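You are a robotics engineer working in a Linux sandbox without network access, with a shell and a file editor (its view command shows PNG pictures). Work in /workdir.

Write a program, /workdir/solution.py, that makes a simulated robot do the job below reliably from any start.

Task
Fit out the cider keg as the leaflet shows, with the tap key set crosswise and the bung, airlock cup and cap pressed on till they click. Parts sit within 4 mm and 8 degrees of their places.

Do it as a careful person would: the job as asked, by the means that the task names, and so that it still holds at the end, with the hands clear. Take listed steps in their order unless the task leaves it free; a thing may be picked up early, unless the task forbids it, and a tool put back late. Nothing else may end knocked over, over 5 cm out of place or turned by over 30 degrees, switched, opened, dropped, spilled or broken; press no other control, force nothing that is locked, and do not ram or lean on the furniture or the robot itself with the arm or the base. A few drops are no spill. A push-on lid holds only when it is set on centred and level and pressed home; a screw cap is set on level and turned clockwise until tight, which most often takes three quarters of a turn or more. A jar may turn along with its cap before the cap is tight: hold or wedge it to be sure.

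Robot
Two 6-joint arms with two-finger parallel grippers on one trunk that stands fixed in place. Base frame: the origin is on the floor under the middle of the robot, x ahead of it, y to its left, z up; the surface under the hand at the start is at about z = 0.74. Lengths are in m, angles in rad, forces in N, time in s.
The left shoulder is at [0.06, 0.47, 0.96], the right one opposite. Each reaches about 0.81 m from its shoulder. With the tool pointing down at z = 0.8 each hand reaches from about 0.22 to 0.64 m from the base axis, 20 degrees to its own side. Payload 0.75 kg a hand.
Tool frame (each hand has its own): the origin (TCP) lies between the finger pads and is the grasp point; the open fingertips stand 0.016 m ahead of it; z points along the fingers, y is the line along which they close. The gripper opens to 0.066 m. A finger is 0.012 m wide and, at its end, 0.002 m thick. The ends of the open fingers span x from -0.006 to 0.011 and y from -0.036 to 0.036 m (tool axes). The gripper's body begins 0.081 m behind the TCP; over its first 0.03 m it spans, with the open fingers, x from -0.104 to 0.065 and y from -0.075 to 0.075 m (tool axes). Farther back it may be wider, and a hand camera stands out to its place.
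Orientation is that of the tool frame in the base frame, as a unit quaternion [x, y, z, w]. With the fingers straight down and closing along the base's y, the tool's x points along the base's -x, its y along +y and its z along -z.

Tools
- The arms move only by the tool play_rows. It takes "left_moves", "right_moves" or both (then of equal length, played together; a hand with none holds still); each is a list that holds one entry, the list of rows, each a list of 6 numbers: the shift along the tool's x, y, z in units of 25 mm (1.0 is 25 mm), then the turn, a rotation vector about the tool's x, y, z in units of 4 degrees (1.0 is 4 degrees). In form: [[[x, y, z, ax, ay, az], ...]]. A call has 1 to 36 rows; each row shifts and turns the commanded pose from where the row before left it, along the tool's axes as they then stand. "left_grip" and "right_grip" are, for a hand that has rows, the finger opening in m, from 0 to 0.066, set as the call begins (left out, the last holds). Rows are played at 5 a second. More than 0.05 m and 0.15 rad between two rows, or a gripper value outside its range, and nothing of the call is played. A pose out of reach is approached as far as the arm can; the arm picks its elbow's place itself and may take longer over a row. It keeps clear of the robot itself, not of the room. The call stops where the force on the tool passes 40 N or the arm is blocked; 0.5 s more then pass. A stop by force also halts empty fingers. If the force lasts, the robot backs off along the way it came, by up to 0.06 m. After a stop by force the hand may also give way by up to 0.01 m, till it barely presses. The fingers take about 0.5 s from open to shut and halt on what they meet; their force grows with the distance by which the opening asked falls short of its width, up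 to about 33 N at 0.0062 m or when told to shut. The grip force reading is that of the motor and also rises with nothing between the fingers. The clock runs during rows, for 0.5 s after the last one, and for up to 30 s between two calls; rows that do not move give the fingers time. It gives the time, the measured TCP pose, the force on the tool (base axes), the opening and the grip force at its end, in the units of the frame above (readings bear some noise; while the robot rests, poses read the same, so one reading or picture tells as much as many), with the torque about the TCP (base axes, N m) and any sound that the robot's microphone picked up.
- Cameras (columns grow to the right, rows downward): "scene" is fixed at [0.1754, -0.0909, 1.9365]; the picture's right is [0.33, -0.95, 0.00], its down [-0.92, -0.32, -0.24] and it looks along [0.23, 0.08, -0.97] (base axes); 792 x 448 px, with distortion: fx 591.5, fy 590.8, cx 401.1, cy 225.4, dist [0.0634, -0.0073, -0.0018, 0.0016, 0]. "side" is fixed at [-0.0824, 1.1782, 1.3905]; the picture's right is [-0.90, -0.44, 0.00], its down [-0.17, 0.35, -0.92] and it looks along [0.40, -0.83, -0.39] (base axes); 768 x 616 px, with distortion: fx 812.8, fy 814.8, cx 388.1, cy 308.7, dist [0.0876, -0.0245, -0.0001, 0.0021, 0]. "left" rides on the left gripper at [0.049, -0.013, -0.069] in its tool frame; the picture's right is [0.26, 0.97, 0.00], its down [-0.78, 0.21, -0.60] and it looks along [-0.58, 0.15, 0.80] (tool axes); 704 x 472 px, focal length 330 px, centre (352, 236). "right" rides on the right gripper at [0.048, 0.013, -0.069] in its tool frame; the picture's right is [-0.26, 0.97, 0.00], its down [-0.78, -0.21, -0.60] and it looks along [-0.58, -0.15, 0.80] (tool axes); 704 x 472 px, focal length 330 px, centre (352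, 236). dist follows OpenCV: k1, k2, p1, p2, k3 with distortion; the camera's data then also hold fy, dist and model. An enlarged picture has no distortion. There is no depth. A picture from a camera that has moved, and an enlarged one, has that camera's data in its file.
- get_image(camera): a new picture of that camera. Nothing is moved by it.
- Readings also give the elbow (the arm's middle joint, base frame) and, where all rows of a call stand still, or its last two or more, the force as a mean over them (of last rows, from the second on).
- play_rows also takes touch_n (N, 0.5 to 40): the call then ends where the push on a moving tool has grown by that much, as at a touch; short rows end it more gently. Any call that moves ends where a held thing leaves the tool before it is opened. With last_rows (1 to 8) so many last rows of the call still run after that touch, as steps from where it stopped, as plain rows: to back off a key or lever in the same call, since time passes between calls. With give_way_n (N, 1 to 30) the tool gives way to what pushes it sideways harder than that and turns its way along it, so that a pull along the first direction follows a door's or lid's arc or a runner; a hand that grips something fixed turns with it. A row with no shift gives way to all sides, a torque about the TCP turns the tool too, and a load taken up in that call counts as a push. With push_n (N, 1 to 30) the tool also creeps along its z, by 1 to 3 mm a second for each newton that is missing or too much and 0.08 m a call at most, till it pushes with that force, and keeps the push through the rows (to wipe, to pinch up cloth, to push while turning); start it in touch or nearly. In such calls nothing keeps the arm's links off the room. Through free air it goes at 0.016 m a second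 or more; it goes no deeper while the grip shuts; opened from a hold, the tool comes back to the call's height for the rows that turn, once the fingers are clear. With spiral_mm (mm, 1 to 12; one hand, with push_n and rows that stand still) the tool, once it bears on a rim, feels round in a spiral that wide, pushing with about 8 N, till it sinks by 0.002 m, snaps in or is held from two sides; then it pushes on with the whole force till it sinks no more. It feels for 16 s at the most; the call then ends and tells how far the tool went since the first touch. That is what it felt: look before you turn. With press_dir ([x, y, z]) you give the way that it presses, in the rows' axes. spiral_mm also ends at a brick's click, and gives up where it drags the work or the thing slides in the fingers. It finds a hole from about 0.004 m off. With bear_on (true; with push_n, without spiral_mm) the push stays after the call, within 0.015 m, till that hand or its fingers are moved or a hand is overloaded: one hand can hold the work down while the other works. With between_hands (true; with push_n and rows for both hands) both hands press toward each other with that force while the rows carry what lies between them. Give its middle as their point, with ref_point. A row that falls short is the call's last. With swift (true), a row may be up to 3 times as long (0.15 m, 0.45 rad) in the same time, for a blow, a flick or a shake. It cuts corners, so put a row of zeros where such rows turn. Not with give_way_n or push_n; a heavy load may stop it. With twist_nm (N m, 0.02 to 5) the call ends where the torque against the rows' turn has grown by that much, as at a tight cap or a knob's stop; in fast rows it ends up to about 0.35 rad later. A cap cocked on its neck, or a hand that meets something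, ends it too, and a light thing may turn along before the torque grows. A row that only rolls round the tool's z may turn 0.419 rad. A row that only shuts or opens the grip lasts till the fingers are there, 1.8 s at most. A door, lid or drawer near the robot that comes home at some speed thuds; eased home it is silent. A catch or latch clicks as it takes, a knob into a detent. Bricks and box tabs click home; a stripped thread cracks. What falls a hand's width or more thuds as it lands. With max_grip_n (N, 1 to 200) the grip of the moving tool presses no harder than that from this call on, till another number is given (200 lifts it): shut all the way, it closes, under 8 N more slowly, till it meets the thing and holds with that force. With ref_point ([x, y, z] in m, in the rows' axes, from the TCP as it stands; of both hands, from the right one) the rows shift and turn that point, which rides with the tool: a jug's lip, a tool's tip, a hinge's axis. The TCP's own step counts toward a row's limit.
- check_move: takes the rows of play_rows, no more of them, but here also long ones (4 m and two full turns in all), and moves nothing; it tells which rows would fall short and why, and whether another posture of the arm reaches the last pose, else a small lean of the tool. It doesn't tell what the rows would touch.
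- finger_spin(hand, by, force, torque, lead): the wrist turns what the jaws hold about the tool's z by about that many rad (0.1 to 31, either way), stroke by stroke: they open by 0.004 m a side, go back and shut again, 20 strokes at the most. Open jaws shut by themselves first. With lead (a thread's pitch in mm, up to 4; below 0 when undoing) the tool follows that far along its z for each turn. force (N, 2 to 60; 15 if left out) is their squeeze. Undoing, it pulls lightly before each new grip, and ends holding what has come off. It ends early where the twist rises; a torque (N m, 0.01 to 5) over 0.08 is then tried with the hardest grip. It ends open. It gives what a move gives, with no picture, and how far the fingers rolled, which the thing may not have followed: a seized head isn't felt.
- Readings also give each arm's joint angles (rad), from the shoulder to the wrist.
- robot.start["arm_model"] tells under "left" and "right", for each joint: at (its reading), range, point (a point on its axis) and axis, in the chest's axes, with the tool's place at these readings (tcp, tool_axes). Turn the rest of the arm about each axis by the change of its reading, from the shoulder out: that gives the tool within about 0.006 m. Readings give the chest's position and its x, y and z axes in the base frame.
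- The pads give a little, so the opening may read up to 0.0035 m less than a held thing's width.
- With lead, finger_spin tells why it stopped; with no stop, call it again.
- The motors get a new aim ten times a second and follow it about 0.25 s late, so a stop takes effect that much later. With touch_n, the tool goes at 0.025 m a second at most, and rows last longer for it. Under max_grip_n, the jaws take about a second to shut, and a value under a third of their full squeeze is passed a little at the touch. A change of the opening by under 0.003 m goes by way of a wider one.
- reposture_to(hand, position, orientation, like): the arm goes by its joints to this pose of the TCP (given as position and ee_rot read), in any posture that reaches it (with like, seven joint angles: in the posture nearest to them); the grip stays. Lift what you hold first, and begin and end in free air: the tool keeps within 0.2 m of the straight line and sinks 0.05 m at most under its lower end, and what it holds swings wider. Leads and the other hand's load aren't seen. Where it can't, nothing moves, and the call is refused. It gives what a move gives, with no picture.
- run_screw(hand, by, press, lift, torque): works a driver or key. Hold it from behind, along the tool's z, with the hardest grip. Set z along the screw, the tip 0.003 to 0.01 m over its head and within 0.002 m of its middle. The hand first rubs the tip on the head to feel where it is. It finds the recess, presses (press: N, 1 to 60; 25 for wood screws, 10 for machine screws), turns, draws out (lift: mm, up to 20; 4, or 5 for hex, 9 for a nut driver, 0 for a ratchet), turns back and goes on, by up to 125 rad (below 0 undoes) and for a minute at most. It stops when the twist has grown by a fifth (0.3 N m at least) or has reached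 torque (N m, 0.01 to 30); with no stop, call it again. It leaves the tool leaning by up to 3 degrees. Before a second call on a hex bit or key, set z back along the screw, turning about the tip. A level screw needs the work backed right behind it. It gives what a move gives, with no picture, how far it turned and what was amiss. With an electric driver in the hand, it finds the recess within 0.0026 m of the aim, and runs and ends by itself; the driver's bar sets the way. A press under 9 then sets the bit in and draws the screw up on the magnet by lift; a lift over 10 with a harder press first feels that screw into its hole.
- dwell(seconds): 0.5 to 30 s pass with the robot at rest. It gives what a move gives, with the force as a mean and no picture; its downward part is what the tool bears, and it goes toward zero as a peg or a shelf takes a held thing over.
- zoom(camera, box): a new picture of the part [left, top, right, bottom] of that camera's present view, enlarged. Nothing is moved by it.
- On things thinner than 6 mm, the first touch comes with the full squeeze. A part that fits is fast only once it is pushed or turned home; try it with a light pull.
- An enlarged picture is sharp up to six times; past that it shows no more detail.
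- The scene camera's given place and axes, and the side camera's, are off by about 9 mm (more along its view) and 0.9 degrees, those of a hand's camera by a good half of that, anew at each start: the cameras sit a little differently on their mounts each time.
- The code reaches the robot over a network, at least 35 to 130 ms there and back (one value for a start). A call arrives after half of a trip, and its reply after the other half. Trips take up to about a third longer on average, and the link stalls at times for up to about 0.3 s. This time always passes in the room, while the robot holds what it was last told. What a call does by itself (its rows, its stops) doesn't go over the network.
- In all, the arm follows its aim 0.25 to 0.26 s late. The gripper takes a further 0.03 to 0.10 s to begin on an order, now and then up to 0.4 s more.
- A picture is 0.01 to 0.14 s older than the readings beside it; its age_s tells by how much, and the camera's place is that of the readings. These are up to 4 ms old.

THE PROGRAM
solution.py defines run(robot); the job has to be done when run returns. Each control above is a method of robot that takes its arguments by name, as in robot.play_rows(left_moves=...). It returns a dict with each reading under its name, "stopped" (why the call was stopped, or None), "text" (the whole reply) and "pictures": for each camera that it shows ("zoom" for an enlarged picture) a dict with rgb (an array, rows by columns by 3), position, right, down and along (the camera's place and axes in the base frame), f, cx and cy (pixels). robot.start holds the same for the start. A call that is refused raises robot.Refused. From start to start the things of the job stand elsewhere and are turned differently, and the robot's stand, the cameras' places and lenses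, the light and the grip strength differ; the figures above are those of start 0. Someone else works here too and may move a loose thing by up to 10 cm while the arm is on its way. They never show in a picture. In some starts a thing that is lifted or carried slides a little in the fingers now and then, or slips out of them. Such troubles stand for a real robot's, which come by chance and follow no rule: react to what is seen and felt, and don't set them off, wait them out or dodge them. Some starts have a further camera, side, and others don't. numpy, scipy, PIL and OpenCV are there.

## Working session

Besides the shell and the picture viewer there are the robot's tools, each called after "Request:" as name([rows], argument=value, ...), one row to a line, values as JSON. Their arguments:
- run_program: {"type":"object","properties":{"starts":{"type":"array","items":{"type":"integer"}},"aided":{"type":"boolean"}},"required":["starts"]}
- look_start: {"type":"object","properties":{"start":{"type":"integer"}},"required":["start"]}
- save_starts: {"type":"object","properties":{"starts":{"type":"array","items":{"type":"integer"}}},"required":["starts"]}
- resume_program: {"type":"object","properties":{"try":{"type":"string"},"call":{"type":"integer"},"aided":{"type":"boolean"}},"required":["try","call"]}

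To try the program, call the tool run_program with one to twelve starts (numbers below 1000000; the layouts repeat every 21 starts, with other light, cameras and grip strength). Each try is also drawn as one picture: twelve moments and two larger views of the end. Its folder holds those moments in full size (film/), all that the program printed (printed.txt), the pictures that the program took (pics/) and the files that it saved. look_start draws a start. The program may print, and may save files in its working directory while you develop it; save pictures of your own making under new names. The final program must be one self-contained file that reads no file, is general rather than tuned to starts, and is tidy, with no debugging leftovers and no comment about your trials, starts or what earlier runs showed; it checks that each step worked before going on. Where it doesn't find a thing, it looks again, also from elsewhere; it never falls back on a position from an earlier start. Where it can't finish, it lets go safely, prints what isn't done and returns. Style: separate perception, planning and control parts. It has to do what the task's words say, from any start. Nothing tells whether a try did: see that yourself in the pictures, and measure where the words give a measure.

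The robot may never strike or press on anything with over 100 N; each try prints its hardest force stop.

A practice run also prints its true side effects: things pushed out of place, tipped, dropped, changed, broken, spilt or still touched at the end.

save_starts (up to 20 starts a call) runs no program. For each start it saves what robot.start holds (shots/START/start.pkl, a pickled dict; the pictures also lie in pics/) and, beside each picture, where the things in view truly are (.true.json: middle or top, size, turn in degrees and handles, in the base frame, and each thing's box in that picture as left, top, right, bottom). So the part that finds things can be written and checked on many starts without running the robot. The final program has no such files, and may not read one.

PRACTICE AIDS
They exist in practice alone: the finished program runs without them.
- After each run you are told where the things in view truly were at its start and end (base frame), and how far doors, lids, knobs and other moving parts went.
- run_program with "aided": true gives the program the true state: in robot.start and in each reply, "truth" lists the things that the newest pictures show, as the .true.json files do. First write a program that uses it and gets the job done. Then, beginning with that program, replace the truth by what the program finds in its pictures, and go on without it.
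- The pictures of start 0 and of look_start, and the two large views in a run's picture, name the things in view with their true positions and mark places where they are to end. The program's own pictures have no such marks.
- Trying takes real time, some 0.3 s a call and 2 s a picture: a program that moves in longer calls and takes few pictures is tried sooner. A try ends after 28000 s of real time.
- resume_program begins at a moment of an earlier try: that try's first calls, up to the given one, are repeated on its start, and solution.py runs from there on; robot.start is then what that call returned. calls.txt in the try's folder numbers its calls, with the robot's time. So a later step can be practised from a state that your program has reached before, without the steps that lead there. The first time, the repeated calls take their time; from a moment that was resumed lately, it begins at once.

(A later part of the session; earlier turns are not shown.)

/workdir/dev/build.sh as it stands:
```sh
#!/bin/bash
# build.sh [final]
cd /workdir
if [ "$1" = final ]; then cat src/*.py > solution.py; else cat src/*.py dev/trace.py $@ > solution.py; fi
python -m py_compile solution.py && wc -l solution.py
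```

Request:
run_program(starts=[252,253,254,255,256,257,258,259,260,261,262,263])

```text
start 252: the program ran to its end; ended at 533 s after 391 calls; force stops 0; side effects: none; picture: runs/063_start252/film.png
truly, at the start (base frame, m): oak keg middle [0.424, 0.105, 0.831], turned -160.0 degrees; tap key middle [0.545, 0.334, 0.811], turned -112.0 degrees; dial thermometer middle [0.291, 0.416, 0.778], turned -178.0 degrees; airlock bell middle [0.446, -0.281, 0.763], turned 42.0 degrees; bored bung middle [0.403, 0.336, 0.755], turned -109.0 degrees; airlock cup middle [0.323, -0.269, 0.779], turned -42.0 degrees; airlock cap middle [0.434, -0.351, 0.753], turned -129.0 degrees; tall fitting block middle [0.557, 0.364, 0.776], turned -112.0 degrees; low fitting block middle [0.54, -0.2, 0.754], turned -90.0 degrees
truly, at the end (base frame, m): oak keg middle [0.424, 0.105, 0.831], turned -160.0 degrees; tap key middle [0.316, 0.065, 0.815], turned -70.0 degrees; dial thermometer middle [0.498, 0.132, 0.901], turned 37.0 degrees; airlock bell middle [0.451, 0.114, 0.973], turned 2.0 degrees; bored bung middle [0.45, 0.114, 0.918], turned 171.0 degrees; airlock cup middle [0.45, 0.114, 0.951], turned -109.0 degrees; airlock cap middle [0.449, 0.114, 0.99], turned 3.0 degrees

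start 253: the program ran to its end; ended at 537 s after 406 calls; force stops 0; side effects: none; picture: runs/063_start253/film.png
truly, at the start (base frame, m): oak keg middle [0.389, 0.052, 0.831], turned -133.0 degrees; tap key middle [0.619, 0.217, 0.811], turned -115.0 degrees; dial thermometer middle [0.656, 0.155, 0.778], turned 153.0 degrees; airlock bell middle [0.573, -0.348, 0.763], turned 146.0 degrees; bored bung middle [0.393, 0.358, 0.755], turned 50.0 degrees; airlock cup middle [0.626, 0.025, 0.779], turned -132.0 degrees; airlock cap middle [0.457, -0.339, 0.753], turned -56.0 degrees; low fitting block middle [0.54, -0.2, 0.754], turned -90.0 degrees
truly, at the end (base frame, m): oak keg middle [0.389, 0.052, 0.831], turned -133.0 degrees; tap key middle [0.311, -0.031, 0.815], turned -41.0 degrees; dial thermometer middle [0.443, 0.111, 0.901], turned -156.0 degrees; airlock bell middle [0.407, 0.072, 0.973], turned 131.0 degrees; bored bung middle [0.407, 0.072, 0.918], turned -17.0 degrees; airlock cup middle [0.407, 0.072, 0.951], turned -78.0 degrees; airlock cap middle [0.408, 0.072, 0.99], turned -110.0 degrees

start 254: the program ran to its end; ended at 514 s after 394 calls; force stops 0; side effects: none; picture: runs/063_start254/film.png
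truly, at the start (base frame, m): oak keg middle [0.47, -0.101, 0.831], turned 52.0 degrees; tap key middle [0.638, 0.147, 0.811], turned -64.0 degrees; dial thermometer middle [0.476, 0.417, 0.778], turned -38.0 degrees; airlock bell middle [0.456, -0.295, 0.763], turned -92.0 degrees; bored bung middle [0.427, 0.088, 0.755], turned -91.0 degrees; airlock cup middle [0.588, -0.422, 0.779], turned 28.0 degrees; airlock cap middle [0.379, -0.354, 0.753], turned 96.0 degrees; low fitting block middle [0.54, -0.3, 0.754], turned -90.0 degrees
truly, at the end (base frame, m): oak keg middle [0.47, -0.101, 0.831], turned 52.0 degrees; tap key middle [0.54, -0.01, 0.815], turned -38.0 degrees; dial thermometer middle [0.422, -0.164, 0.901], turned 128.0 degrees; airlock bell middle [0.452, -0.123, 0.973], turned -139.0 degrees; bored bung middle [0.453, -0.123, 0.918], turned -60.0 degrees; airlock cup middle [0.453, -0.123, 0.951], turned 110.0 degrees; airlock cap middle [0.454, -0.123, 0.99], turned 27.0 degrees
Setback: the keg is not where it was

start 255: the program ran to its end; ended at 455 s after 358 calls; force stops 0; side effects: none; picture: runs/063_start255/film.png
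truly, at the start (base frame, m): oak keg middle [0.382, 0.025, 0.831], turned 103.0 degrees; tap key middle [0.579, 0.273, 0.811], turned -97.0 degrees; dial thermometer middle [0.605, 0.214, 0.778], turned -75.0 degrees; airlock bell middle [0.555, -0.126, 0.763], turned 78.0 degrees; bored bung middle [0.397, 0.309, 0.755], turned -70.0 degrees; airlock cup middle [0.554, -0.074, 0.779], turned -13.0 degrees; airlock cap middle [0.54, -0.419, 0.753], turned 30.0 degrees; low fitting block middle [0.54, -0.25, 0.754], turned -90.0 degrees; tall fitting block middle [0.583, 0.306, 0.776], turned -97.0 degrees
truly, at the end (base frame, m): oak keg middle [0.382, 0.025, 0.831], turned 103.0 degrees; tap key middle [0.356, 0.137, 0.815], turned -167.0 degrees; dial thermometer middle [0.4, -0.052, 0.901], turned 136.0 degrees; airlock bell middle [0.39, -0.003, 0.973], turned 61.0 degrees; bored bung middle [0.388, -0.002, 0.918], turned -15.0 degrees; airlock cup middle [0.388, -0.002, 0.951], turned -30.0 degrees; airlock cap middle [0.388, -0.001, 0.99], turned 122.0 degrees

start 256: the program ran to its end; ended at 529 s after 400 calls; force stops 0; side effects: none; picture: runs/063_start256/film.png
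truly, at the start (base frame, m): oak keg middle [0.421, -0.026, 0.831], turned -13.0 degrees; tap key middle [0.536, 0.133, 0.811], turned -88.0 degrees; dial thermometer middle [0.347, 0.213, 0.778], turned 114.0 degrees; airlock bell middle [0.638, -0.097, 0.763], turned 5.0 degrees; bored bung middle [0.69, 0.22, 0.755], turned 104.0 degrees; airlock cup middle [0.592, -0.393, 0.779], turned -5.0 degrees; airlock cap middle [0.403, -0.236, 0.753], turned -53.0 degrees; low fitting block middle [0.54, -0.3, 0.754], turned -90.0 degrees; tall fitting block middle [0.535, 0.166, 0.776], turned -88.0 degrees
truly, at the end (base frame, m): oak keg middle [0.421, -0.026, 0.831], turned -13.0 degrees; tap key middle [0.533, -0.051, 0.815], turned -103.0 degrees; dial thermometer middle [0.344, -0.009, 0.901], turned -18.0 degrees; airlock bell middle [0.394, -0.019, 0.973], turned 31.0 degrees; bored bung middle [0.394, -0.02, 0.918], turned 92.0 degrees; airlock cup middle [0.394, -0.02, 0.951], turned 92.0 degrees; airlock cap middle [0.394, -0.02, 0.99], turned -106.0 degrees

start 257: the program ran to its end; ended at 538 s after 403 calls; force stops 0; side effects: none; picture: runs/063_start257/film.png
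truly, at the start (base frame, m): oak keg middle [0.37, -0.064, 0.831], turned 3.0 degrees; tap key middle [0.626, 0.135, 0.811], turned -93.0 degrees; dial thermometer middle [0.343, 0.226, 0.778], turned -76.0 degrees; airlock bell middle [0.501, 0.127, 0.763], turned -32.0 degrees; bored bung middle [0.473, 0.281, 0.755], turned -10.0 degrees; airlock cup middle [0.494, -0.185, 0.779], turned 8.0 degrees; airlock cap middle [0.372, -0.249, 0.753], turned 27.0 degrees
truly, at the end (base frame, m): oak keg middle [0.369, -0.063, 0.831], turned 3.0 degrees; tap key middle [0.484, -0.056, 0.815], turned -88.0 degrees; dial thermometer middle [0.291, -0.068, 0.901], turned -139.0 degrees; airlock bell middle [0.341, -0.065, 0.973], turned -20.0 degrees; bored bung middle [0.342, -0.065, 0.918], turned 40.0 degrees; airlock cup middle [0.342, -0.065, 0.951], turned -18.0 degrees; airlock cap middle [0.342, -0.064, 0.99], turned -26.0 degrees

start 258: the program ran to its end; ended at 541 s after 408 calls; force stops 0; side effects: none; picture: runs/063_start258/film.png
truly, at the start (base frame, m): oak keg middle [0.383, -0.084, 0.831], turned -6.0 degrees; tap key middle [0.546, 0.287, 0.811], turned -74.0 degrees; dial thermometer middle [0.365, 0.322, 0.778], turned -133.0 degrees; airlock bell middle [0.589, -0.106, 0.763], turned -64.0 degrees; bored bung middle [0.601, 0.108, 0.755], turned 83.0 degrees; airlock cup middle [0.585, -0.417, 0.779], turned 128.0 degrees; airlock cap middle [0.411, -0.267, 0.753], turned 26.0 degrees; low fitting block middle [0.54, -0.25, 0.754], turned -90.0 degrees
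truly, at the end (base frame, m): oak keg middle [0.383, -0.084, 0.831], turned -6.0 degrees; tap key middle [0.497, -0.097, 0.815], turned -98.0 degrees; dial thermometer middle [0.304, -0.075, 0.901], turned -76.0 degrees; airlock bell middle [0.356, -0.082, 0.973], turned -100.0 degrees; bored bung middle [0.356, -0.081, 0.918], turned -165.0 degrees; airlock cup middle [0.356, -0.081, 0.951], turned -138.0 degrees; airlock cap middle [0.356, -0.081, 0.99], turned -31.0 degrees
Setback: the bung is not where it was

start 259: the program ran to its end; ended at 537 s after 416 calls; force stops 0; side effects: none; picture: runs/063_start259/film.png
truly, at the start (base frame, m): oak keg middle [0.351, 0.017, 0.831], turned 99.0 degrees; tap key middle [0.604, 0.274, 0.811], turned -95.0 degrees; dial thermometer middle [0.624, 0.468, 0.778], turned -15.0 degrees; airlock bell middle [0.567, 0.201, 0.763], turned -171.0 degrees; bored bung middle [0.312, 0.233, 0.755], turned -143.0 degrees; airlock cup middle [0.512, 0.127, 0.779], turned 22.0 degrees; airlock cap middle [0.444, -0.27, 0.753], turned -114.0 degrees; low fitting block middle [0.54, -0.15, 0.754], turned -90.0 degrees; leaflet middle [0.729, -0.138, 0.873], turned -90.0 degrees
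truly, at the end (base frame, m): oak keg middle [0.351, 0.017, 0.831], turned 99.0 degrees; tap key middle [0.334, 0.131, 0.815], turned -171.0 degrees; dial thermometer middle [0.363, -0.06, 0.901], turned 134.0 degrees; airlock bell middle [0.355, -0.01, 0.973], turned 98.0 degrees; bored bung middle [0.355, -0.01, 0.918], turned -79.0 degrees; airlock cup middle [0.355, -0.01, 0.951], turned 41.0 degrees; airlock cap middle [0.355, -0.01, 0.99], turned -15.0 degrees
Setback: the bung is not where it was

start 260: the program ran to its end; ended at 589 s after 421 calls; force stops 0; side effects: none; picture: runs/063_start260/film.png
truly, at the start (base frame, m): oak keg middle [0.543, -0.035, 0.831], turned -66.0 degrees; tap key middle [0.535, 0.296, 0.811], turned -80.0 degrees; dial thermometer middle [0.461, 0.334, 0.778], turned 132.0 degrees; airlock bell middle [0.517, -0.291, 0.763], turned -22.0 degrees; bored bung middle [0.293, 0.251, 0.755], turned -171.0 degrees; airlock cup middle [0.343, -0.269, 0.779], turned 78.0 degrees; airlock cap middle [0.411, -0.258, 0.753], turned 58.0 degrees; tall fitting block middle [0.529, 0.329, 0.776], turned -80.0 degrees; low fitting block middle [0.59, -0.25, 0.754], turned -90.0 degrees
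truly, at the end (base frame, m): oak keg middle [0.543, -0.035, 0.831], turned -66.0 degrees; tap key middle [0.589, -0.14, 0.815], turned -157.0 degrees; dial thermometer middle [0.51, 0.037, 0.901], turned -21.0 degrees; airlock bell middle [0.534, -0.01, 0.973], turned 73.0 degrees; bored bung middle [0.532, -0.01, 0.918], turned 89.0 degrees; airlock cup middle [0.532, -0.01, 0.951], turned -18.0 degrees; airlock cap middle [0.532, -0.01, 0.99], turned -18.0 degrees

start 261: the program ran to its end; ended at 628 s after 424 calls; force stops 0; side effects: none; picture: runs/063_start261/film.png
truly, at the start (base frame, m): oak keg middle [0.577, 0.142, 0.831], turned 2.0 degrees; tap key middle [0.53, 0.333, 0.811], turned -117.0 degrees; dial thermometer middle [0.359, 0.506, 0.778], turned 151.0 degrees; airlock bell middle [0.501, -0.039, 0.763], turned 63.0 degrees; bored bung middle [0.355, 0.013, 0.755], turned 81.0 degrees; airlock cup middle [0.428, -0.029, 0.779], turned 54.0 degrees; airlock cap middle [0.435, -0.299, 0.753], turned 154.0 degrees; tall fitting block middle [0.545, 0.363, 0.776], turned -117.0 degrees; low fitting block middle [0.54, -0.2, 0.754], turned -90.0 degrees
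truly, at the end (base frame, m): oak keg middle [0.574, 0.116, 0.831], turned 29.0 degrees; tap key middle [0.675, 0.172, 0.815], turned 119.0 degrees; dial thermometer middle [0.505, 0.078, 0.901], turned 79.0 degrees; airlock bell middle [0.552, 0.103, 0.973], turned 2.0 degrees; bored bung middle [0.55, 0.103, 0.918], turned 89.0 degrees; airlock cup middle [0.55, 0.103, 0.951], turned 43.0 degrees; airlock cap middle [0.55, 0.103, 0.99], turned -113.0 degrees

start 262: the program ran to its end; ended at 597 s after 428 calls; force stops 0; side effects: none; picture: runs/063_start262/film.png
truly, at the start (base frame, m): oak keg middle [0.563, -0.198, 0.831], turned 111.0 degrees; tap key middle [0.636, 0.114, 0.811], turned -54.0 degrees; dial thermometer middle [0.34, 0.253, 0.778], turned -49.0 degrees; airlock bell middle [0.281, -0.212, 0.763], turned -13.0 degrees; bored bung middle [0.337, 0.148, 0.755], turned 55.0 degrees; airlock cup middle [0.376, -0.217, 0.779], turned 63.0 degrees; airlock cap middle [0.299, -0.331, 0.753], turned -130.0 degrees; tall fitting block middle [0.616, 0.14, 0.776], turned -54.0 degrees
truly, at the end (base frame, m): oak keg middle [0.563, -0.198, 0.831], turned 111.0 degrees; tap key middle [0.522, -0.091, 0.815], turned -157.0 degrees; dial thermometer middle [0.591, -0.272, 0.901], turned 140.0 degrees; airlock bell middle [0.573, -0.224, 0.973], turned -112.0 degrees; bored bung middle [0.573, -0.223, 0.918], turned -54.0 degrees; airlock cup middle [0.573, -0.223, 0.951], turned 114.0 degrees; airlock cap middle [0.573, -0.223, 0.99], turned -40.0 degrees

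start 263: the program ran to its end; ended at 874 s after 629 calls; force stops 0; side effects: none; picture: runs/063_start263/film.png
truly, at the start (base frame, m): oak keg middle [0.526, 0.03, 0.831], turned -3.0 degrees; tap key middle [0.617, 0.168, 0.811], turned -90.0 degrees; dial thermometer middle [0.581, 0.508, 0.778], turned 136.0 degrees; airlock bell middle [0.395, -0.352, 0.763], turned -71.0 degrees; bored bung middle [0.392, 0.164, 0.755], turned -124.0 degrees; airlock cup middle [0.44, -0.11, 0.779], turned -145.0 degrees; airlock cap middle [0.283, -0.284, 0.753], turned 48.0 degrees; tall fitting block middle [0.617, 0.201, 0.776], turned -90.0 degrees; low fitting block middle [0.54, -0.2, 0.754], turned -90.0 degrees
truly, at the end (base frame, m): oak keg middle [0.521, 0.013, 0.831], turned -19.0 degrees; tap key middle [0.63, -0.024, 0.815], turned -110.0 degrees; dial thermometer middle [0.447, 0.038, 0.901], turned 6.0 degrees; airlock bell middle [0.494, 0.022, 0.973], turned 63.0 degrees; bored bung middle [0.496, 0.021, 0.918], turned -62.0 degrees; airlock cup middle [0.496, 0.021, 0.951], turned 156.0 degrees; airlock cap middle [0.496, 0.021, 0.989], turned -30.0 degrees
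Setback: the key is not where it was
Setback: the right arm doesn't reach
Setback: no hand can fit the key
```

View /workdir/runs/063_start263/film.png

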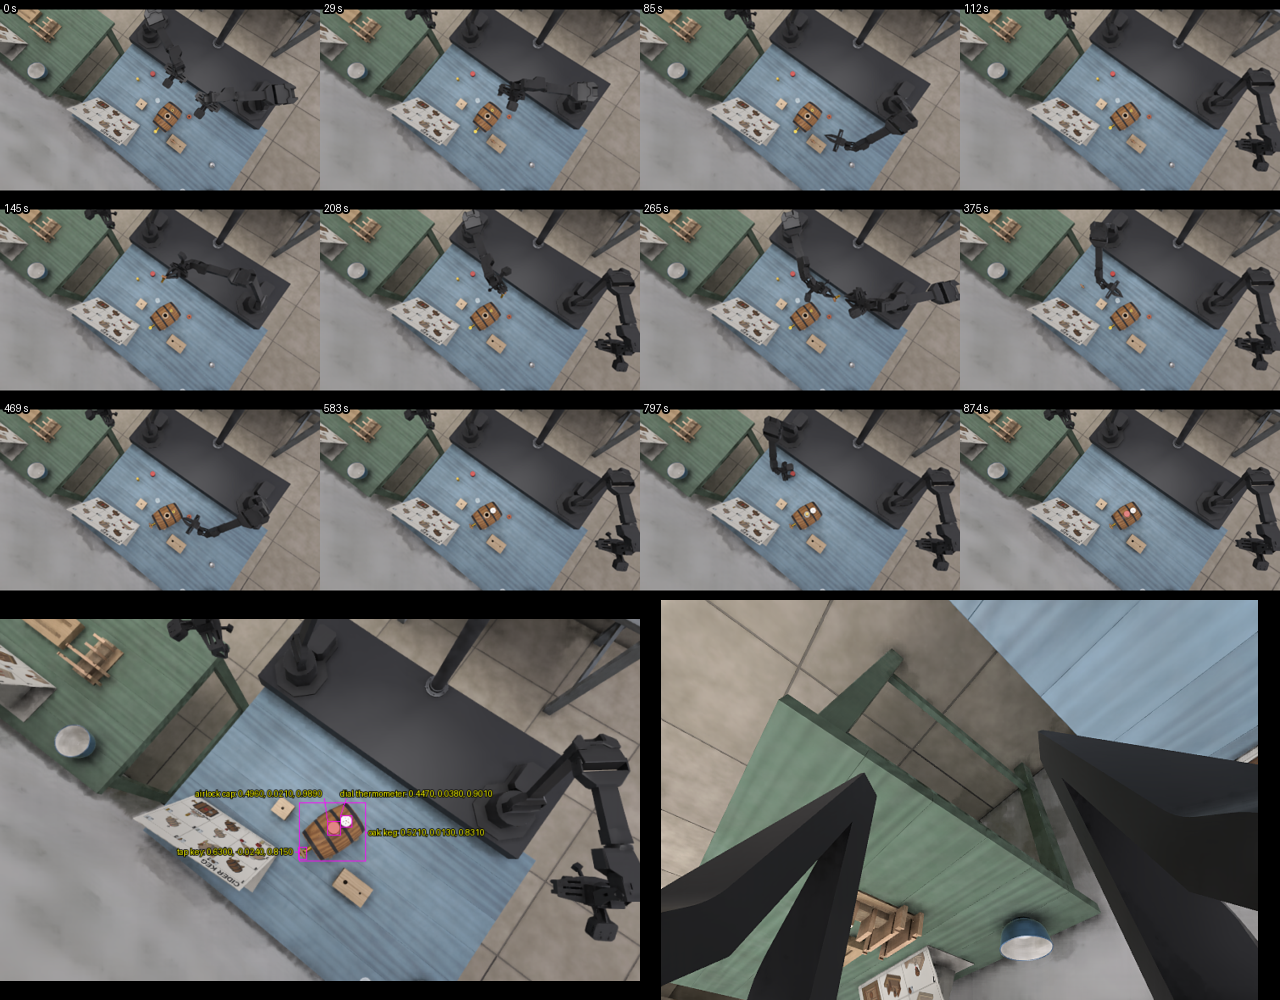

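```bash
cd /workdir && head -5 runs/063_start263/calls.txt | cut -c1-200; grep -c . runs/063_start263/calls.txt; grep -n -i "thud\|heard\|slip\|left the" runs/063_start2*/calls.txt | cut -c1-200 | head -20; grep -n "grip" runs/063_start263/calls.txt | cut -c1-160 | head -70
```

```text
1 4.4 s play_rows
2 9.6 s play_rows
3 9.6 s zoom
4 9.9 s zoom
5 10.9 s zoom
629
```

```bash
cd /workdir && cp solution.py /tmp/final_063.py && dev/build.sh
```

```text
2590 solution.py
```

Request:
run_program(starts=[263,264,265,266,267,268,269,270,271,272,284,282])

```text
start 263: the program ran to its end; ended at 647 s after 476 calls; force stops 0; side effects: none; picture: runs/064_start263/film.png
truly, at the start (base frame, m): oak keg middle [0.526, 0.03, 0.831], turned -3.0 degrees; tap key middle [0.617, 0.168, 0.811], turned -90.0 degrees; dial thermometer middle [0.581, 0.508, 0.778], turned 136.0 degrees; airlock bell middle [0.395, -0.352, 0.763], turned -71.0 degrees; bored bung middle [0.392, 0.164, 0.755], turned -124.0 degrees; airlock cup middle [0.44, -0.11, 0.779], turned -145.0 degrees; airlock cap middle [0.283, -0.284, 0.753], turned 48.0 degrees; tall fitting block middle [0.617, 0.201, 0.776], turned -90.0 degrees; low fitting block middle [0.54, -0.2, 0.754], turned -90.0 degrees
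truly, at the end (base frame, m): oak keg middle [0.52, 0.013, 0.831], turned -20.0 degrees; tap key middle [0.628, -0.027, 0.815], turned -111.0 degrees; dial thermometer middle [0.446, 0.041, 0.901], turned 105.0 degrees; airlock bell middle [0.493, 0.023, 0.973], turned 60.0 degrees; bored bung middle [0.495, 0.023, 0.918], turned -65.0 degrees; airlock cup middle [0.495, 0.023, 0.951], turned 154.0 degrees; airlock cap middle [0.495, 0.022, 0.99], turned -27.0 degrees
#424 Setback: the right arm doesn't reach
real 639 s cpu 61 s calls 476 pics 245

start 264: the program ran to its end; ended at 565 s after 414 calls; force stops 0; side effects: none; picture: runs/064_start264/film.png
truly, at the start (base frame, m): oak keg middle [0.529, -0.047, 0.831], turned 176.0 degrees; tap key middle [0.497, 0.138, 0.811], turned -72.0 degrees; dial thermometer middle [0.409, 0.157, 0.778], turned -127.0 degrees; airlock bell middle [0.371, -0.309, 0.763], turned -158.0 degrees; bored bung middle [0.584, 0.328, 0.755], turned 140.0 degrees; airlock cup middle [0.363, -0.389, 0.779], turned -100.0 degrees; airlock cap middle [0.564, -0.388, 0.753], turned 165.0 degrees; low fitting block middle [0.54, -0.3, 0.754], turned -90.0 degrees; tall fitting block middle [0.488, 0.169, 0.776], turned -72.0 degrees
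truly, at the end (base frame, m): oak keg middle [0.529, -0.047, 0.831], turned 176.0 degrees; tap key middle [0.415, -0.039, 0.815], turned -94.0 degrees; dial thermometer middle [0.608, -0.053, 0.901], turned -68.0 degrees; airlock bell middle [0.556, -0.049, 0.973], turned -43.0 degrees; bored bung middle [0.556, -0.049, 0.918], turned 154.0 degrees; airlock cup middle [0.556, -0.049, 0.951], turned 16.0 degrees; airlock cap middle [0.556, -0.049, 0.989], turned 139.0 degrees
real 528 s cpu 41 s calls 414 pics 199

start 265: the program ran to its end; ended at 594 s after 412 calls; force stops 0; side effects: none; picture: runs/064_start265/film.png
truly, at the start (base frame, m): oak keg middle [0.587, -0.047, 0.831], turned -87.0 degrees; tap key middle [0.633, 0.181, 0.811], turned -91.0 degrees; dial thermometer middle [0.43, 0.421, 0.778], turned -91.0 degrees; airlock bell middle [0.455, -0.353, 0.763], turned -5.0 degrees; bored bung middle [0.313, 0.032, 0.755], turned 154.0 degrees; airlock cup middle [0.466, -0.068, 0.779], turned -3.0 degrees; airlock cap middle [0.45, -0.225, 0.753], turned 49.0 degrees; tall fitting block middle [0.634, 0.214, 0.776], turned -91.0 degrees; low fitting block middle [0.59, -0.25, 0.754], turned -90.0 degrees
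truly, at the end (base frame, m): oak keg middle [0.587, -0.047, 0.831], turned -87.0 degrees; tap key middle [0.593, -0.161, 0.815], turned -178.0 degrees; dial thermometer middle [0.583, 0.033, 0.901], turned -45.0 degrees; airlock bell middle [0.583, -0.019, 0.973], turned -80.0 degrees; bored bung middle [0.585, -0.019, 0.918], turned 98.0 degrees; airlock cup middle [0.585, -0.019, 0.951], turned 50.0 degrees; airlock cap middle [0.585, -0.019, 0.99], turned -17.0 degrees
real 545 s cpu 50 s calls 412 pics 201

start 266: the program ran to its end; ended at 469 s after 358 calls; force stops 0; side effects: none; picture: runs/064_start266/film.png
truly, at the start (base frame, m): oak keg middle [0.414, 0.181, 0.831], turned -1.0 degrees; tap key middle [0.549, 0.379, 0.811], turned -88.0 degrees; dial thermometer middle [0.656, 0.432, 0.752], turned -162.0 degrees; airlock bell middle [0.651, 0.083, 0.763], turned 36.0 degrees; bored bung middle [0.439, 0.416, 0.755], turned 33.0 degrees; airlock cup middle [0.343, 0.003, 0.779], turned -136.0 degrees; airlock cap middle [0.451, -0.181, 0.753], turned -69.0 degrees; low fitting block middle [0.54, -0.15, 0.754], turned -90.0 degrees
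truly, at the end (base frame, m): oak keg middle [0.414, 0.181, 0.831], turned -1.0 degrees; tap key middle [0.529, 0.18, 0.815], turned 89.0 degrees; dial thermometer middle [0.335, 0.182, 0.901], turned 19.0 degrees; airlock bell middle [0.387, 0.183, 0.973], turned 56.0 degrees; bored bung middle [0.387, 0.182, 0.918], turned -39.0 degrees; airlock cup middle [0.387, 0.182, 0.951], turned -157.0 degrees; airlock cap middle [0.387, 0.182, 0.99], turned -101.0 degrees
real 445 s cpu 35 s calls 358 pics 191

start 267: the program ran to its end; ended at 699 s after 496 calls; force stops 0; side effects: none; picture: runs/064_start267/film.png
truly, at the start (base frame, m): oak keg middle [0.559, -0.077, 0.831], turned -86.0 degrees; tap key middle [0.659, 0.202, 0.811], turned -87.0 degrees; dial thermometer middle [0.537, 0.411, 0.778], turned -67.0 degrees; airlock bell middle [0.477, -0.415, 0.763], turned 63.0 degrees; bored bung middle [0.512, 0.114, 0.755], turned 107.0 degrees; airlock cup middle [0.404, -0.064, 0.779], turned -95.0 degrees; airlock cap middle [0.484, -0.322, 0.753], turned -92.0 degrees; low fitting block middle [0.59, -0.3, 0.754], turned -90.0 degrees
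truly, at the end (base frame, m): oak keg middle [0.559, -0.077, 0.831], turned -86.0 degrees; tap key middle [0.567, -0.191, 0.815], turned -177.0 degrees; dial thermometer middle [0.553, 0.002, 0.901], turned -100.0 degrees; airlock bell middle [0.558, -0.05, 0.973], turned -154.0 degrees; bored bung middle [0.557, -0.049, 0.918], turned 47.0 degrees; airlock cup middle [0.557, -0.049, 0.951], turned -41.0 degrees; airlock cap middle [0.558, -0.05, 0.99], turned 11.0 degrees
#208 Setback: the left arm doesn't reach
#258 Setback: the bung is not where it was
real 634 s cpu 56 s calls 496 pics 252

start 268: the program ran to its end; ended at 594 s after 432 calls; force stops 0; side effects: none; picture: runs/064_start268/film.png
truly, at the start (base frame, m): oak keg middle [0.504, -0.028, 0.831], turned 19.0 degrees; tap key middle [0.649, 0.212, 0.811], turned -129.0 degrees; dial thermometer middle [0.412, 0.325, 0.778], turned -157.0 degrees; airlock bell middle [0.335, -0.342, 0.763], turned 86.0 degrees; bored bung middle [0.481, 0.152, 0.755], turned 161.0 degrees; airlock cup middle [0.446, -0.225, 0.779], turned 14.0 degrees; airlock cap middle [0.513, -0.336, 0.753], turned 125.0 degrees; low fitting block middle [0.59, -0.25, 0.754], turned -90.0 degrees; tall fitting block middle [0.67, 0.238, 0.776], turned -129.0 degrees
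truly, at the end (base frame, m): oak keg middle [0.504, -0.028, 0.831], turned 19.0 degrees; tap key middle [0.612, 0.009, 0.815], turned 109.0 degrees; dial thermometer middle [0.429, -0.055, 0.901], turned -55.0 degrees; airlock bell middle [0.478, -0.037, 0.973], turned -176.0 degrees; bored bung middle [0.478, -0.037, 0.918], turned -118.0 degrees; airlock cup middle [0.478, -0.037, 0.951], turned -29.0 degrees; airlock cap middle [0.478, -0.037, 0.99], turned -136.0 degrees
real 549 s cpu 47 s calls 432 pics 195

start 269: the program ran to its end; ended at 602 s after 411 calls; force stops 0; side effects: none; picture: runs/064_start269/film.png
truly, at the start (base frame, m): oak keg middle [0.553, -0.054, 0.831], turned -102.0 degrees; tap key middle [0.602, 0.168, 0.811], turned -104.0 degrees; dial thermometer middle [0.548, 0.364, 0.778], turned -24.0 degrees; airlock bell middle [0.4, -0.085, 0.763], turned -156.0 degrees; bored bung middle [0.363, 0.164, 0.755], turned 159.0 degrees; airlock cup middle [0.324, -0.34, 0.779], turned 164.0 degrees; airlock cap middle [0.302, -0.199, 0.753], turned -76.0 degrees; low fitting block middle [0.54, -0.25, 0.754], turned -90.0 degrees; tall fitting block middle [0.61, 0.2, 0.776], turned -104.0 degrees
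truly, at the end (base frame, m): oak keg middle [0.553, -0.054, 0.831], turned -102.0 degrees; tap key middle [0.528, -0.166, 0.815], turned -13.0 degrees; dial thermometer middle [0.57, 0.024, 0.901], turned -128.0 degrees; airlock bell middle [0.558, -0.027, 0.973], turned -109.0 degrees; bored bung middle [0.558, -0.028, 0.918], turned 137.0 degrees; airlock cup middle [0.558, -0.028, 0.951], turned -89.0 degrees; airlock cap middle [0.559, -0.027, 0.99], turned 22.0 degrees
real 556 s cpu 51 s calls 411 pics 200

start 270: the program ran to its end; ended at 532 s after 402 calls; force stops 0; side effects: none; picture: runs/064_start270/film.png
truly, at the start (base frame, m): oak keg middle [0.473, 0.039, 0.831], turned 24.0 degrees; tap key middle [0.487, 0.299, 0.811], turned -120.0 degrees; dial thermometer middle [0.572, 0.368, 0.79], turned -20.0 degrees; airlock bell middle [0.367, -0.12, 0.763], turned 30.0 degrees; bored bung middle [0.676, 0.158, 0.755], turned 66.0 degrees; airlock cup middle [0.382, -0.177, 0.779], turned -10.0 degrees; airlock cap middle [0.51, -0.284, 0.753], turned 0.0 degrees; low fitting block middle [0.54, -0.2, 0.754], turned -90.0 degrees; tall fitting block middle [0.503, 0.328, 0.776], turned -120.0 degrees
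truly, at the end (base frame, m): oak keg middle [0.473, 0.039, 0.831], turned 24.0 degrees; tap key middle [0.578, 0.085, 0.815], turned -66.0 degrees; dial thermometer middle [0.401, 0.007, 0.901], turned -105.0 degrees; airlock bell middle [0.448, 0.028, 0.973], turned -47.0 degrees; bored bung middle [0.448, 0.028, 0.918], turned 110.0 degrees; airlock cup middle [0.448, 0.028, 0.951], turned -96.0 degrees; airlock cap middle [0.448, 0.028, 0.99], turned -36.0 degrees
real 488 s cpu 36 s calls 402 pics 205

start 271: the program ran to its end; ended at 570 s after 420 calls; force stops 0; side effects: none; picture: runs/064_start271/film.png
truly, at the start (base frame, m): oak keg middle [0.503, 0.04, 0.831], turned -13.0 degrees; tap key middle [0.576, 0.255, 0.811], turned -67.0 degrees; dial thermometer middle [0.7, 0.395, 0.778], turned -25.0 degrees; airlock bell middle [0.595, -0.326, 0.763], turned -19.0 degrees; bored bung middle [0.455, 0.212, 0.755], turned 16.0 degrees; airlock cup middle [0.641, -0.112, 0.779], turned -137.0 degrees; airlock cap middle [0.525, -0.328, 0.753], turned 72.0 degrees; low fitting block middle [0.54, -0.2, 0.754], turned -90.0 degrees; tall fitting block middle [0.563, 0.286, 0.776], turned -67.0 degrees
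truly, at the end (base frame, m): oak keg middle [0.45, 0.089, 0.831], turned 3.0 degrees; tap key middle [0.565, 0.095, 0.815], turned -87.0 degrees; dial thermometer middle [0.371, 0.085, 0.901], turned 84.0 degrees; airlock bell middle [0.423, 0.087, 0.973], turned 64.0 degrees; bored bung middle [0.423, 0.087, 0.918], turned 69.0 degrees; airlock cup middle [0.423, 0.087, 0.951], turned -95.0 degrees; airlock cap middle [0.423, 0.087, 0.99], turned 44.0 degrees
#36 Setback: the keg is not where it was
real 573 s cpu 60 s calls 420 pics 221

start 272: the program ran to its end; ended at 483 s after 364 calls; force stops 0; side effects: none; picture: runs/064_start272/film.png
truly, at the start (base frame, m): oak keg middle [0.323, -0.066, 0.831], turned 99.0 degrees; tap key middle [0.573, 0.155, 0.811], turned -104.0 degrees; dial thermometer middle [0.476, 0.46, 0.778], turned 50.0 degrees; airlock bell middle [0.459, -0.416, 0.763], turned -95.0 degrees; bored bung middle [0.447, 0.214, 0.755], turned 170.0 degrees; airlock cup middle [0.474, 0.094, 0.779], turned -160.0 degrees; airlock cap middle [0.568, -0.033, 0.753], turned 132.0 degrees; low fitting block middle [0.54, -0.25, 0.754], turned -90.0 degrees; tall fitting block middle [0.581, 0.187, 0.776], turned -104.0 degrees
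truly, at the end (base frame, m): oak keg middle [0.323, -0.066, 0.831], turned 99.0 degrees; tap key middle [0.305, 0.047, 0.815], turned -171.0 degrees; dial thermometer middle [0.335, -0.144, 0.901], turned -170.0 degrees; airlock bell middle [0.327, -0.091, 0.973], turned -116.0 degrees; bored bung middle [0.328, -0.093, 0.918], turned -161.0 degrees; airlock cup middle [0.328, -0.093, 0.951], turned 138.0 degrees; airlock cap middle [0.328, -0.092, 0.99], turned 150.0 degrees
real 465 s cpu 41 s calls 364 pics 190

start 284: the program ran to its end; ended at 584 s after 427 calls; force stops 0; side effects: none; picture: runs/064_start284/film.png
truly, at the start (base frame, m): oak keg middle [0.526, 0.03, 0.831], turned -3.0 degrees; tap key middle [0.617, 0.168, 0.811], turned -90.0 degrees; dial thermometer middle [0.581, 0.508, 0.778], turned 136.0 degrees; airlock bell middle [0.395, -0.352, 0.763], turned -71.0 degrees; bored bung middle [0.392, 0.164, 0.755], turned -124.0 degrees; airlock cup middle [0.44, -0.11, 0.779], turned -145.0 degrees; airlock cap middle [0.283, -0.284, 0.753], turned 48.0 degrees; tall fitting block middle [0.617, 0.201, 0.776], turned -90.0 degrees; low fitting block middle [0.54, -0.2, 0.754], turned -90.0 degrees
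truly, at the end (base frame, m): oak keg middle [0.53, 0.002, 0.831], turned -20.0 degrees; tap key middle [0.638, -0.037, 0.815], turned -111.0 degrees; dial thermometer middle [0.456, 0.029, 0.901], turned -46.0 degrees; airlock bell middle [0.503, 0.012, 0.973], turned 61.0 degrees; bored bung middle [0.505, 0.011, 0.918], turned 167.0 degrees; airlock cup middle [0.505, 0.011, 0.951], turned 156.0 degrees; airlock cap middle [0.505, 0.011, 0.99], turned -32.0 degrees
real 554 s cpu 52 s calls 427 pics 210

start 282: the program ran to its end; ended at 836 s after 605 calls; force stops 0; side effects: none; picture: runs/064_start282/film.png
truly, at the start (base frame, m): oak keg middle [0.577, 0.142, 0.831], turned 2.0 degrees; tap key middle [0.53, 0.333, 0.811], turned -117.0 degrees; dial thermometer middle [0.359, 0.506, 0.778], turned 151.0 degrees; airlock bell middle [0.501, -0.039, 0.763], turned 63.0 degrees; bored bung middle [0.355, 0.013, 0.755], turned 81.0 degrees; airlock cup middle [0.428, -0.029, 0.779], turned 54.0 degrees; airlock cap middle [0.435, -0.299, 0.753], turned 154.0 degrees; tall fitting block middle [0.545, 0.363, 0.776], turned -117.0 degrees; low fitting block middle [0.54, -0.2, 0.754], turned -90.0 degrees
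truly, at the end (base frame, m): oak keg middle [0.575, 0.118, 0.831], turned 27.0 degrees; tap key middle [0.677, 0.17, 0.815], turned 116.0 degrees; dial thermometer middle [0.504, 0.082, 0.901], turned 57.0 degrees; airlock bell middle [0.549, 0.106, 0.973], turned 70.0 degrees; bored bung middle [0.551, 0.106, 0.918], turned 87.0 degrees; airlock cup middle [0.551, 0.106, 0.951], turned 47.0 degrees; airlock cap middle [0.551, 0.106, 0.99], turned -92.0 degrees
#401 Setback: the cap doesn't go in
#453 Setback: the cap doesn't go in
#506 Setback: the cap doesn't go in
real 803 s cpu 69 s calls 605 pics 314
```

```bash
cd /workdir && cat dev/ctx.sh; awk '/PICK cap/{p=1} p' runs/064_start282/log.txt | grep -v "see s/" | head -95 | cut -c1-150
```

```text
#!/bin/bash
# ctx.sh run pattern before after
grep -B${3:-8} -A${4:-2} -E "$2" /workdir/runs/$1/log.txt | grep -v "^Setback" | cut -c1-${5:-125}
#338 t=506 PICK cap
#338 t=506 GRASP cap R x0 z17 w42 p15 o64 c9.4
   #339 grip r 64 -> 62.3 F0
   #340 move r 403mm short[-2.0 0.4 0.6][-0.0 -0.2 0.4] F[-7.2 -3.1 1.1]
   #341 see r/cap 0.88 n152 d[-0.4 1.3 -0.1][0.4 0.1 -0.0] sd[1.2 0.9 1.7]
   #342 move r 54mm short[-0.8 0.4 -0.3][0.3 0.3 0.2] F[1.3 -0.6 4.0]
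   #343 see r/cap 0.91 n153 d[-0.2 0.4 0.1][0.2 0.1 -0.0] sd[0.6 0.5 0.6]
   #344 move r 35mm short[1.2 -0.0 -0.8][0.0 -0.1 -0.4] F[1.5 -0.2 3.6]
   #345 see r/cap 0.91 n155 d[-0.1 0.3 -0.3][0.2 0.0 -0.1] sd[0.5 0.5 0.5]
   #346 move r 20mm short[0.9 0.2 0.9][-0.1 -0.4 0.1] F[-6.3 -2.7 3.5]
   #347 move r 1mm short[0.2 -0.1 1.3][0.2 -0.1 0.1] F[7.0 1.8 -3.4]
   #348 grip r 0 -> 40.7 F25
   #349 move r 45mm short[-0.5 -0.0 1.2][0.0 0.1 -0.3] F[0.8 0.2 -6.2]
   #350 see r/cap 0.88 n137 d[0.2 -0.8 1.0][0.3 -0.0 0.0] sd[0.6 1.2 1.1]
#350 t=528 PASS_OVER cap
   #351 move r 457mm short[2.1 1.2 -0.8][-0.2 0.1 -0.3] F[-7.3 -10.9 -2.2]
   #352 push r relax moved[-0.2 -0.0 2.8][-0.1 -0.1 0.2] F[-4.7 -7.7 -3.2] lead[0.0 0.0 10.0 4.0 -11.0 -1.0]
#352 t=534 GRASP cap L x0 z17 w42 p90 o64 c2.7
   #353 grip l 64 -> 64.3 F0
   #354 move l 500mm short[0.1 -0.5 2.0][-0.2 -0.1 -0.1] F[-13.5 6.9 -8.8]
   #355 see l/cap 0.78 n88 d[-3.4 1.6 -1.1][0.2 -0.5 -0.5] sd[2.4 1.8 1.7]
   #356 move l 53mm short[0.9 -0.3 -0.7][-0.1 0.1 0.2] F[13.5 -6.5 6.0]
   #357 see l/cap 0.80 n85 d[-0.4 -0.0 0.4][0.1 -0.0 0.0] sd[0.6 0.6 0.6]
   #358 move l 36mm short[0.0 0.3 0.4][-0.3 -0.0 0.3] F[2.5 0.4 4.8]
   #359 see l/cap 0.70 n91 d[-0.4 0.3 0.0][0.0 -0.0 0.0] sd[0.5 0.5 0.5]
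   #360 move l 20mm short[0.6 0.4 0.9][-0.2 -0.1 0.3] F[1.0 -0.4 3.5]
   #361 grip l 0 -> 40.9 F25
   #362 grip r 51 -> 50.8 F0
   #363 move r 55mm short[-0.5 -0.2 -0.2][0.2 0.2 0.3] F[7.5 10.5 1.7]
   #364 see l/cap 0.71 n158 d[1.0 1.1 -0.2][0.1 0.1 0.1] sd[0.8 1.0 1.2]
#364 t=552 INSERT cap o60 c0.6
   #365 move r 679mm short[-1.2 -0.7 0.9][-0.3 0.1 -0.2] F[6.6 -3.6 2.3]
   #366 move l 173mm short[1.0 -0.6 3.2][-0.1 -0.1 -0.2] F[-14.2 4.6 -1.5]
   #367 see l/keg 0.00 n0 d[0.0 0.0 0.0][0.0 0.0 0.0] sd[1.3 1.2 0.9]
   #367 see l/cup 0.00 n0 d[0.0 0.0 0.0][0.0 0.0 0.0] sd[1.0 1.0 0.9]
   #367 see l/cap 0.71 n158 d[0.2 -0.3 0.1][0.1 0.1 -0.0] sd[0.4 2.2 2.0]
      cap in seat: [-3.5 0.6 117.4] tilt [0.1 -0.2] sd [0.6 0.5 0.8]
   #369 move l 55mm short[-1.1 0.5 -0.2][-0.1 -0.0 0.1] F[2.9 -2.2 2.9]
   #370 see l/keg 0.00 n0 d[0.0 0.0 0.0][0.0 0.0 0.0] sd[1.0 0.9 0.9]
   #370 see l/cup 0.00 n0 d[0.0 0.0 0.0][0.0 0.0 0.0] sd[0.7 0.7 0.9]
   #370 see l/cap 0.71 n158 d[0.1 0.1 0.0][-0.1 0.0 -0.0] sd[0.4 2.2 2.0]
      cap in seat: [-1.9 0.4 65.4] tilt [0.0 0.1] sd [0.5 0.4 0.8]
   #372 move l 37mm short[0.2 0.2 1.2][0.1 -0.0 0.2] F[3.3 -0.6 3.2]
   #373 see l/keg 0.00 n0 d[0.0 0.0 0.0][0.0 0.0 0.0] sd[0.9 0.8 0.9]
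   #373 see l/cup 0.77 n39 d[-0.6 -0.6 1.4][-0.1 -0.2 0.0] sd[0.7 0.6 0.8]
   #373 see l/cap 0.71 n158 d[-0.0 0.2 -0.1][0.1 -0.0 -0.0] sd[0.4 2.2 2.0]
      cap in seat: [-2.7 1.2 27.9] tilt [0.1 0.0] sd [0.4 0.4 0.5]
   #375 move l 6mm short[0.4 0.1 -0.8][0.3 0.0 0.0] F[-1.6 1.4 1.8]
#375 t=569 WATCH right cap
   #376 move r 578mm short[-0.6 0.7 1.6][0.4 0.0 0.2] F[-11.3 -4.1 -1.5]
      watch True dist 303 el 6 az -89
   #377 see l/keg 0.00 n0 d[0.0 0.0 0.0][0.0 0.0 0.0] sd[0.7 0.7 0.6]
   #377 see l/cup 0.77 n41 d[-0.8 0.5 0.5][0.0 -0.2 -0.1] sd[0.5 0.6 0.5]
   #377 see l/cap 0.74 n139 d[0.1 -0.3 0.4][-0.6 0.0 -0.0] sd[0.4 2.2 2.0]
   #378 see r/keg 0.88 n117 d[0.1 -0.3 -0.2][0.1 0.1 -0.0] sd[1.2 0.9 1.1]
   #378 see r/cup 0.71 n88 d[0.1 -0.2 -0.1][0.0 0.0 -0.0] sd[0.6 0.6 0.6]
   #378 see r/cap 0.95 n63 d[0.3 0.2 -1.2][0.2 0.0 0.0] sd[0.6 0.7 0.6]
      cap in seat: [-3.0 -0.3 24.0] tilt [0.0 0.7] sd [0.3 0.4 0.3]
#378 t=576 ENTER left cap
   #379 move l 12mm short[-0.3 0.2 -2.2][0.3 0.4 -0.2] F[-1.2 0.9 1.9]
   #380 move l 2mm short[0.3 0.1 -0.8][-0.1 0.4 -0.0] F[-1.9 1.2 2.3]
   #381 move l 7mm short[-0.1 -0.3 -1.1][0.2 -0.1 -0.0] F[1.5 -0.2 4.0]
   #382 see l/keg 0.00 n0 d[0.0 0.0 0.0][0.0 0.0 0.0] sd[0.7 0.7 0.5]
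   #382 see l/cup 0.53 n15 d[-0.6 0.6 -0.0][-0.1 -0.1 -0.0] sd[0.5 0.5 0.5]
   #382 see l/cap 0.71 n137 d[-0.3 -0.0 -0.0][-1.1 0.9 -0.2] sd[0.4 2.2 2.0]
   #383 see r/keg 0.88 n113 d[-0.1 -0.1 0.1][0.1 -0.0 -0.0] sd[0.6 0.6 0.5]
   #383 see r/cup 0.69 n60 d[-0.1 -0.2 -0.1][0.1 0.0 0.0] sd[0.5 0.6 0.5]
   #383 see r/cap 0.83 n64 d[0.3 0.2 -0.9][0.6 -0.2 -0.1] sd[0.5 0.6 0.5]
      cap in seat: [-3.0 1.3 8.5] tilt [0.9 0.9] sd [0.3 0.4 0.3]
   #384 move l 14mm short[0.1 -0.6 -0.3][-0.0 -0.2 -0.3] F[4.6 -0.4 -4.9]
   #385 see l/keg 0.00 n0 d[0.0 0.0 0.0][0.0 0.0 0.0] sd[0.7 0.7 0.5]
   #385 see l/cup 0.77 n40 d[-0.2 0.4 -0.1][0.1 -0.1 -0.0] sd[0.5 0.5 0.5]
   #385 see l/cap 0.74 n138 d[0.2 -0.1 0.3][0.8 -0.4 -0.0] sd[0.4 2.2 2.0]
   #386 see r/keg 0.88 n117 d[-0.1 -0.1 0.1][0.1 -0.0 0.0] sd[0.5 0.6 0.5]
   #386 see r/cup 0.73 n87 d[-0.2 -0.1 0.1][0.0 -0.0 0.0] sd[0.5 0.5 0.5]
   #386 see r/cap 0.87 n63 d[-0.1 0.2 -0.3][0.0 -0.1 -0.0] sd[0.5 0.6 0.5]
      cap in seat: [-2.9 1.4 23.8] tilt [-0.3 -0.8] sd [0.3 0.4 0.3]
   #387 move l 12mm short[0.7 -0.2 1.1][-0.5 -0.3 0.0] F[-7.9 3.0 1.6]
   #388 move l 5mm short[-0.6 0.1 -1.0][0.1 -0.1 -0.2] F[-7.5 2.3 1.5]
   #389 see l/keg 0.00 n0 d[0.0 0.0 0.0][0.0 0.0 0.0] sd[0.6 0.6 0.5]
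   #389 see l/cup 0.55 n15 d[-0.4 -0.2 0.0][0.0 -0.1 0.0] sd[0.5 0.5 0.4]
   #389 see l/cap 0.70 n137 d[-0.1 -0.2 -0.0][-1.1 0.6 -0.2] sd[0.4 2.2 2.0]
   #390 see r/keg 0.88 n117 d[-0.1 -0.1 0.1][0.1 -0.0 -0.0] sd[0.5 0.6 0.5]
   #390 see r/cup 0.67 n59 d[-0.1 -0.1 -0.1][0.1 0.0 0.0] sd[0.4 0.5 0.4]
   #390 see r/cap 0.87 n64 d[0.1 0.2 -0.5][0.6 -0.2 -0.1] sd[0.5 0.6 0.5]
      cap in seat: [-2.6 0.6 8.3] tilt [0.5 0.8] sd [0.3 0.4 0.3]
   #391 move l 14mm short[0.7 -0.6 1.2][0.5 -0.4 0.2] F[-0.2 0.9 -6.1]
   #392 see l/keg 0.00 n0 d[0.0 0.0 0.0][0.0 0.0 0.0] sd[0.6 0.6 0.5]
   #392 see l/cup 0.78 n40 d[-0.2 0.4 0.2][0.0 -0.1 -0.0] sd[0.4 0.5 0.4]
   #392 see l/cap 0.74 n138 d[0.2 -0.0 0.2][0.6 -0.5 -0.0] sd[0.4 2.2 2.0]
   #393 see r/keg 0.87 n114 d[0.1 -0.1 0.1][0.1 0.0 -0.0] sd[0.5 0.5 0.4]
   #393 see r/cup 0.72 n87 d[0.2 -0.1 0.0][0.0 0.0 -0.0] sd[0.4 0.5 0.4]
   #393 see r/cap 0.89 n63 d[0.2 0.1 -0.4][-0.0 -0.1 -0.0] sd[0.5 0.6 0.5]
      cap in seat: [-3.9 0.9 22.9] tilt [-0.2 -0.1] sd [0.3 0.4 0.3]
   #394 move l 12mm short[-0.8 -0.2 -1.3][0.1 0.1 -0.1] F[-4.1 1.5 1.2]
```

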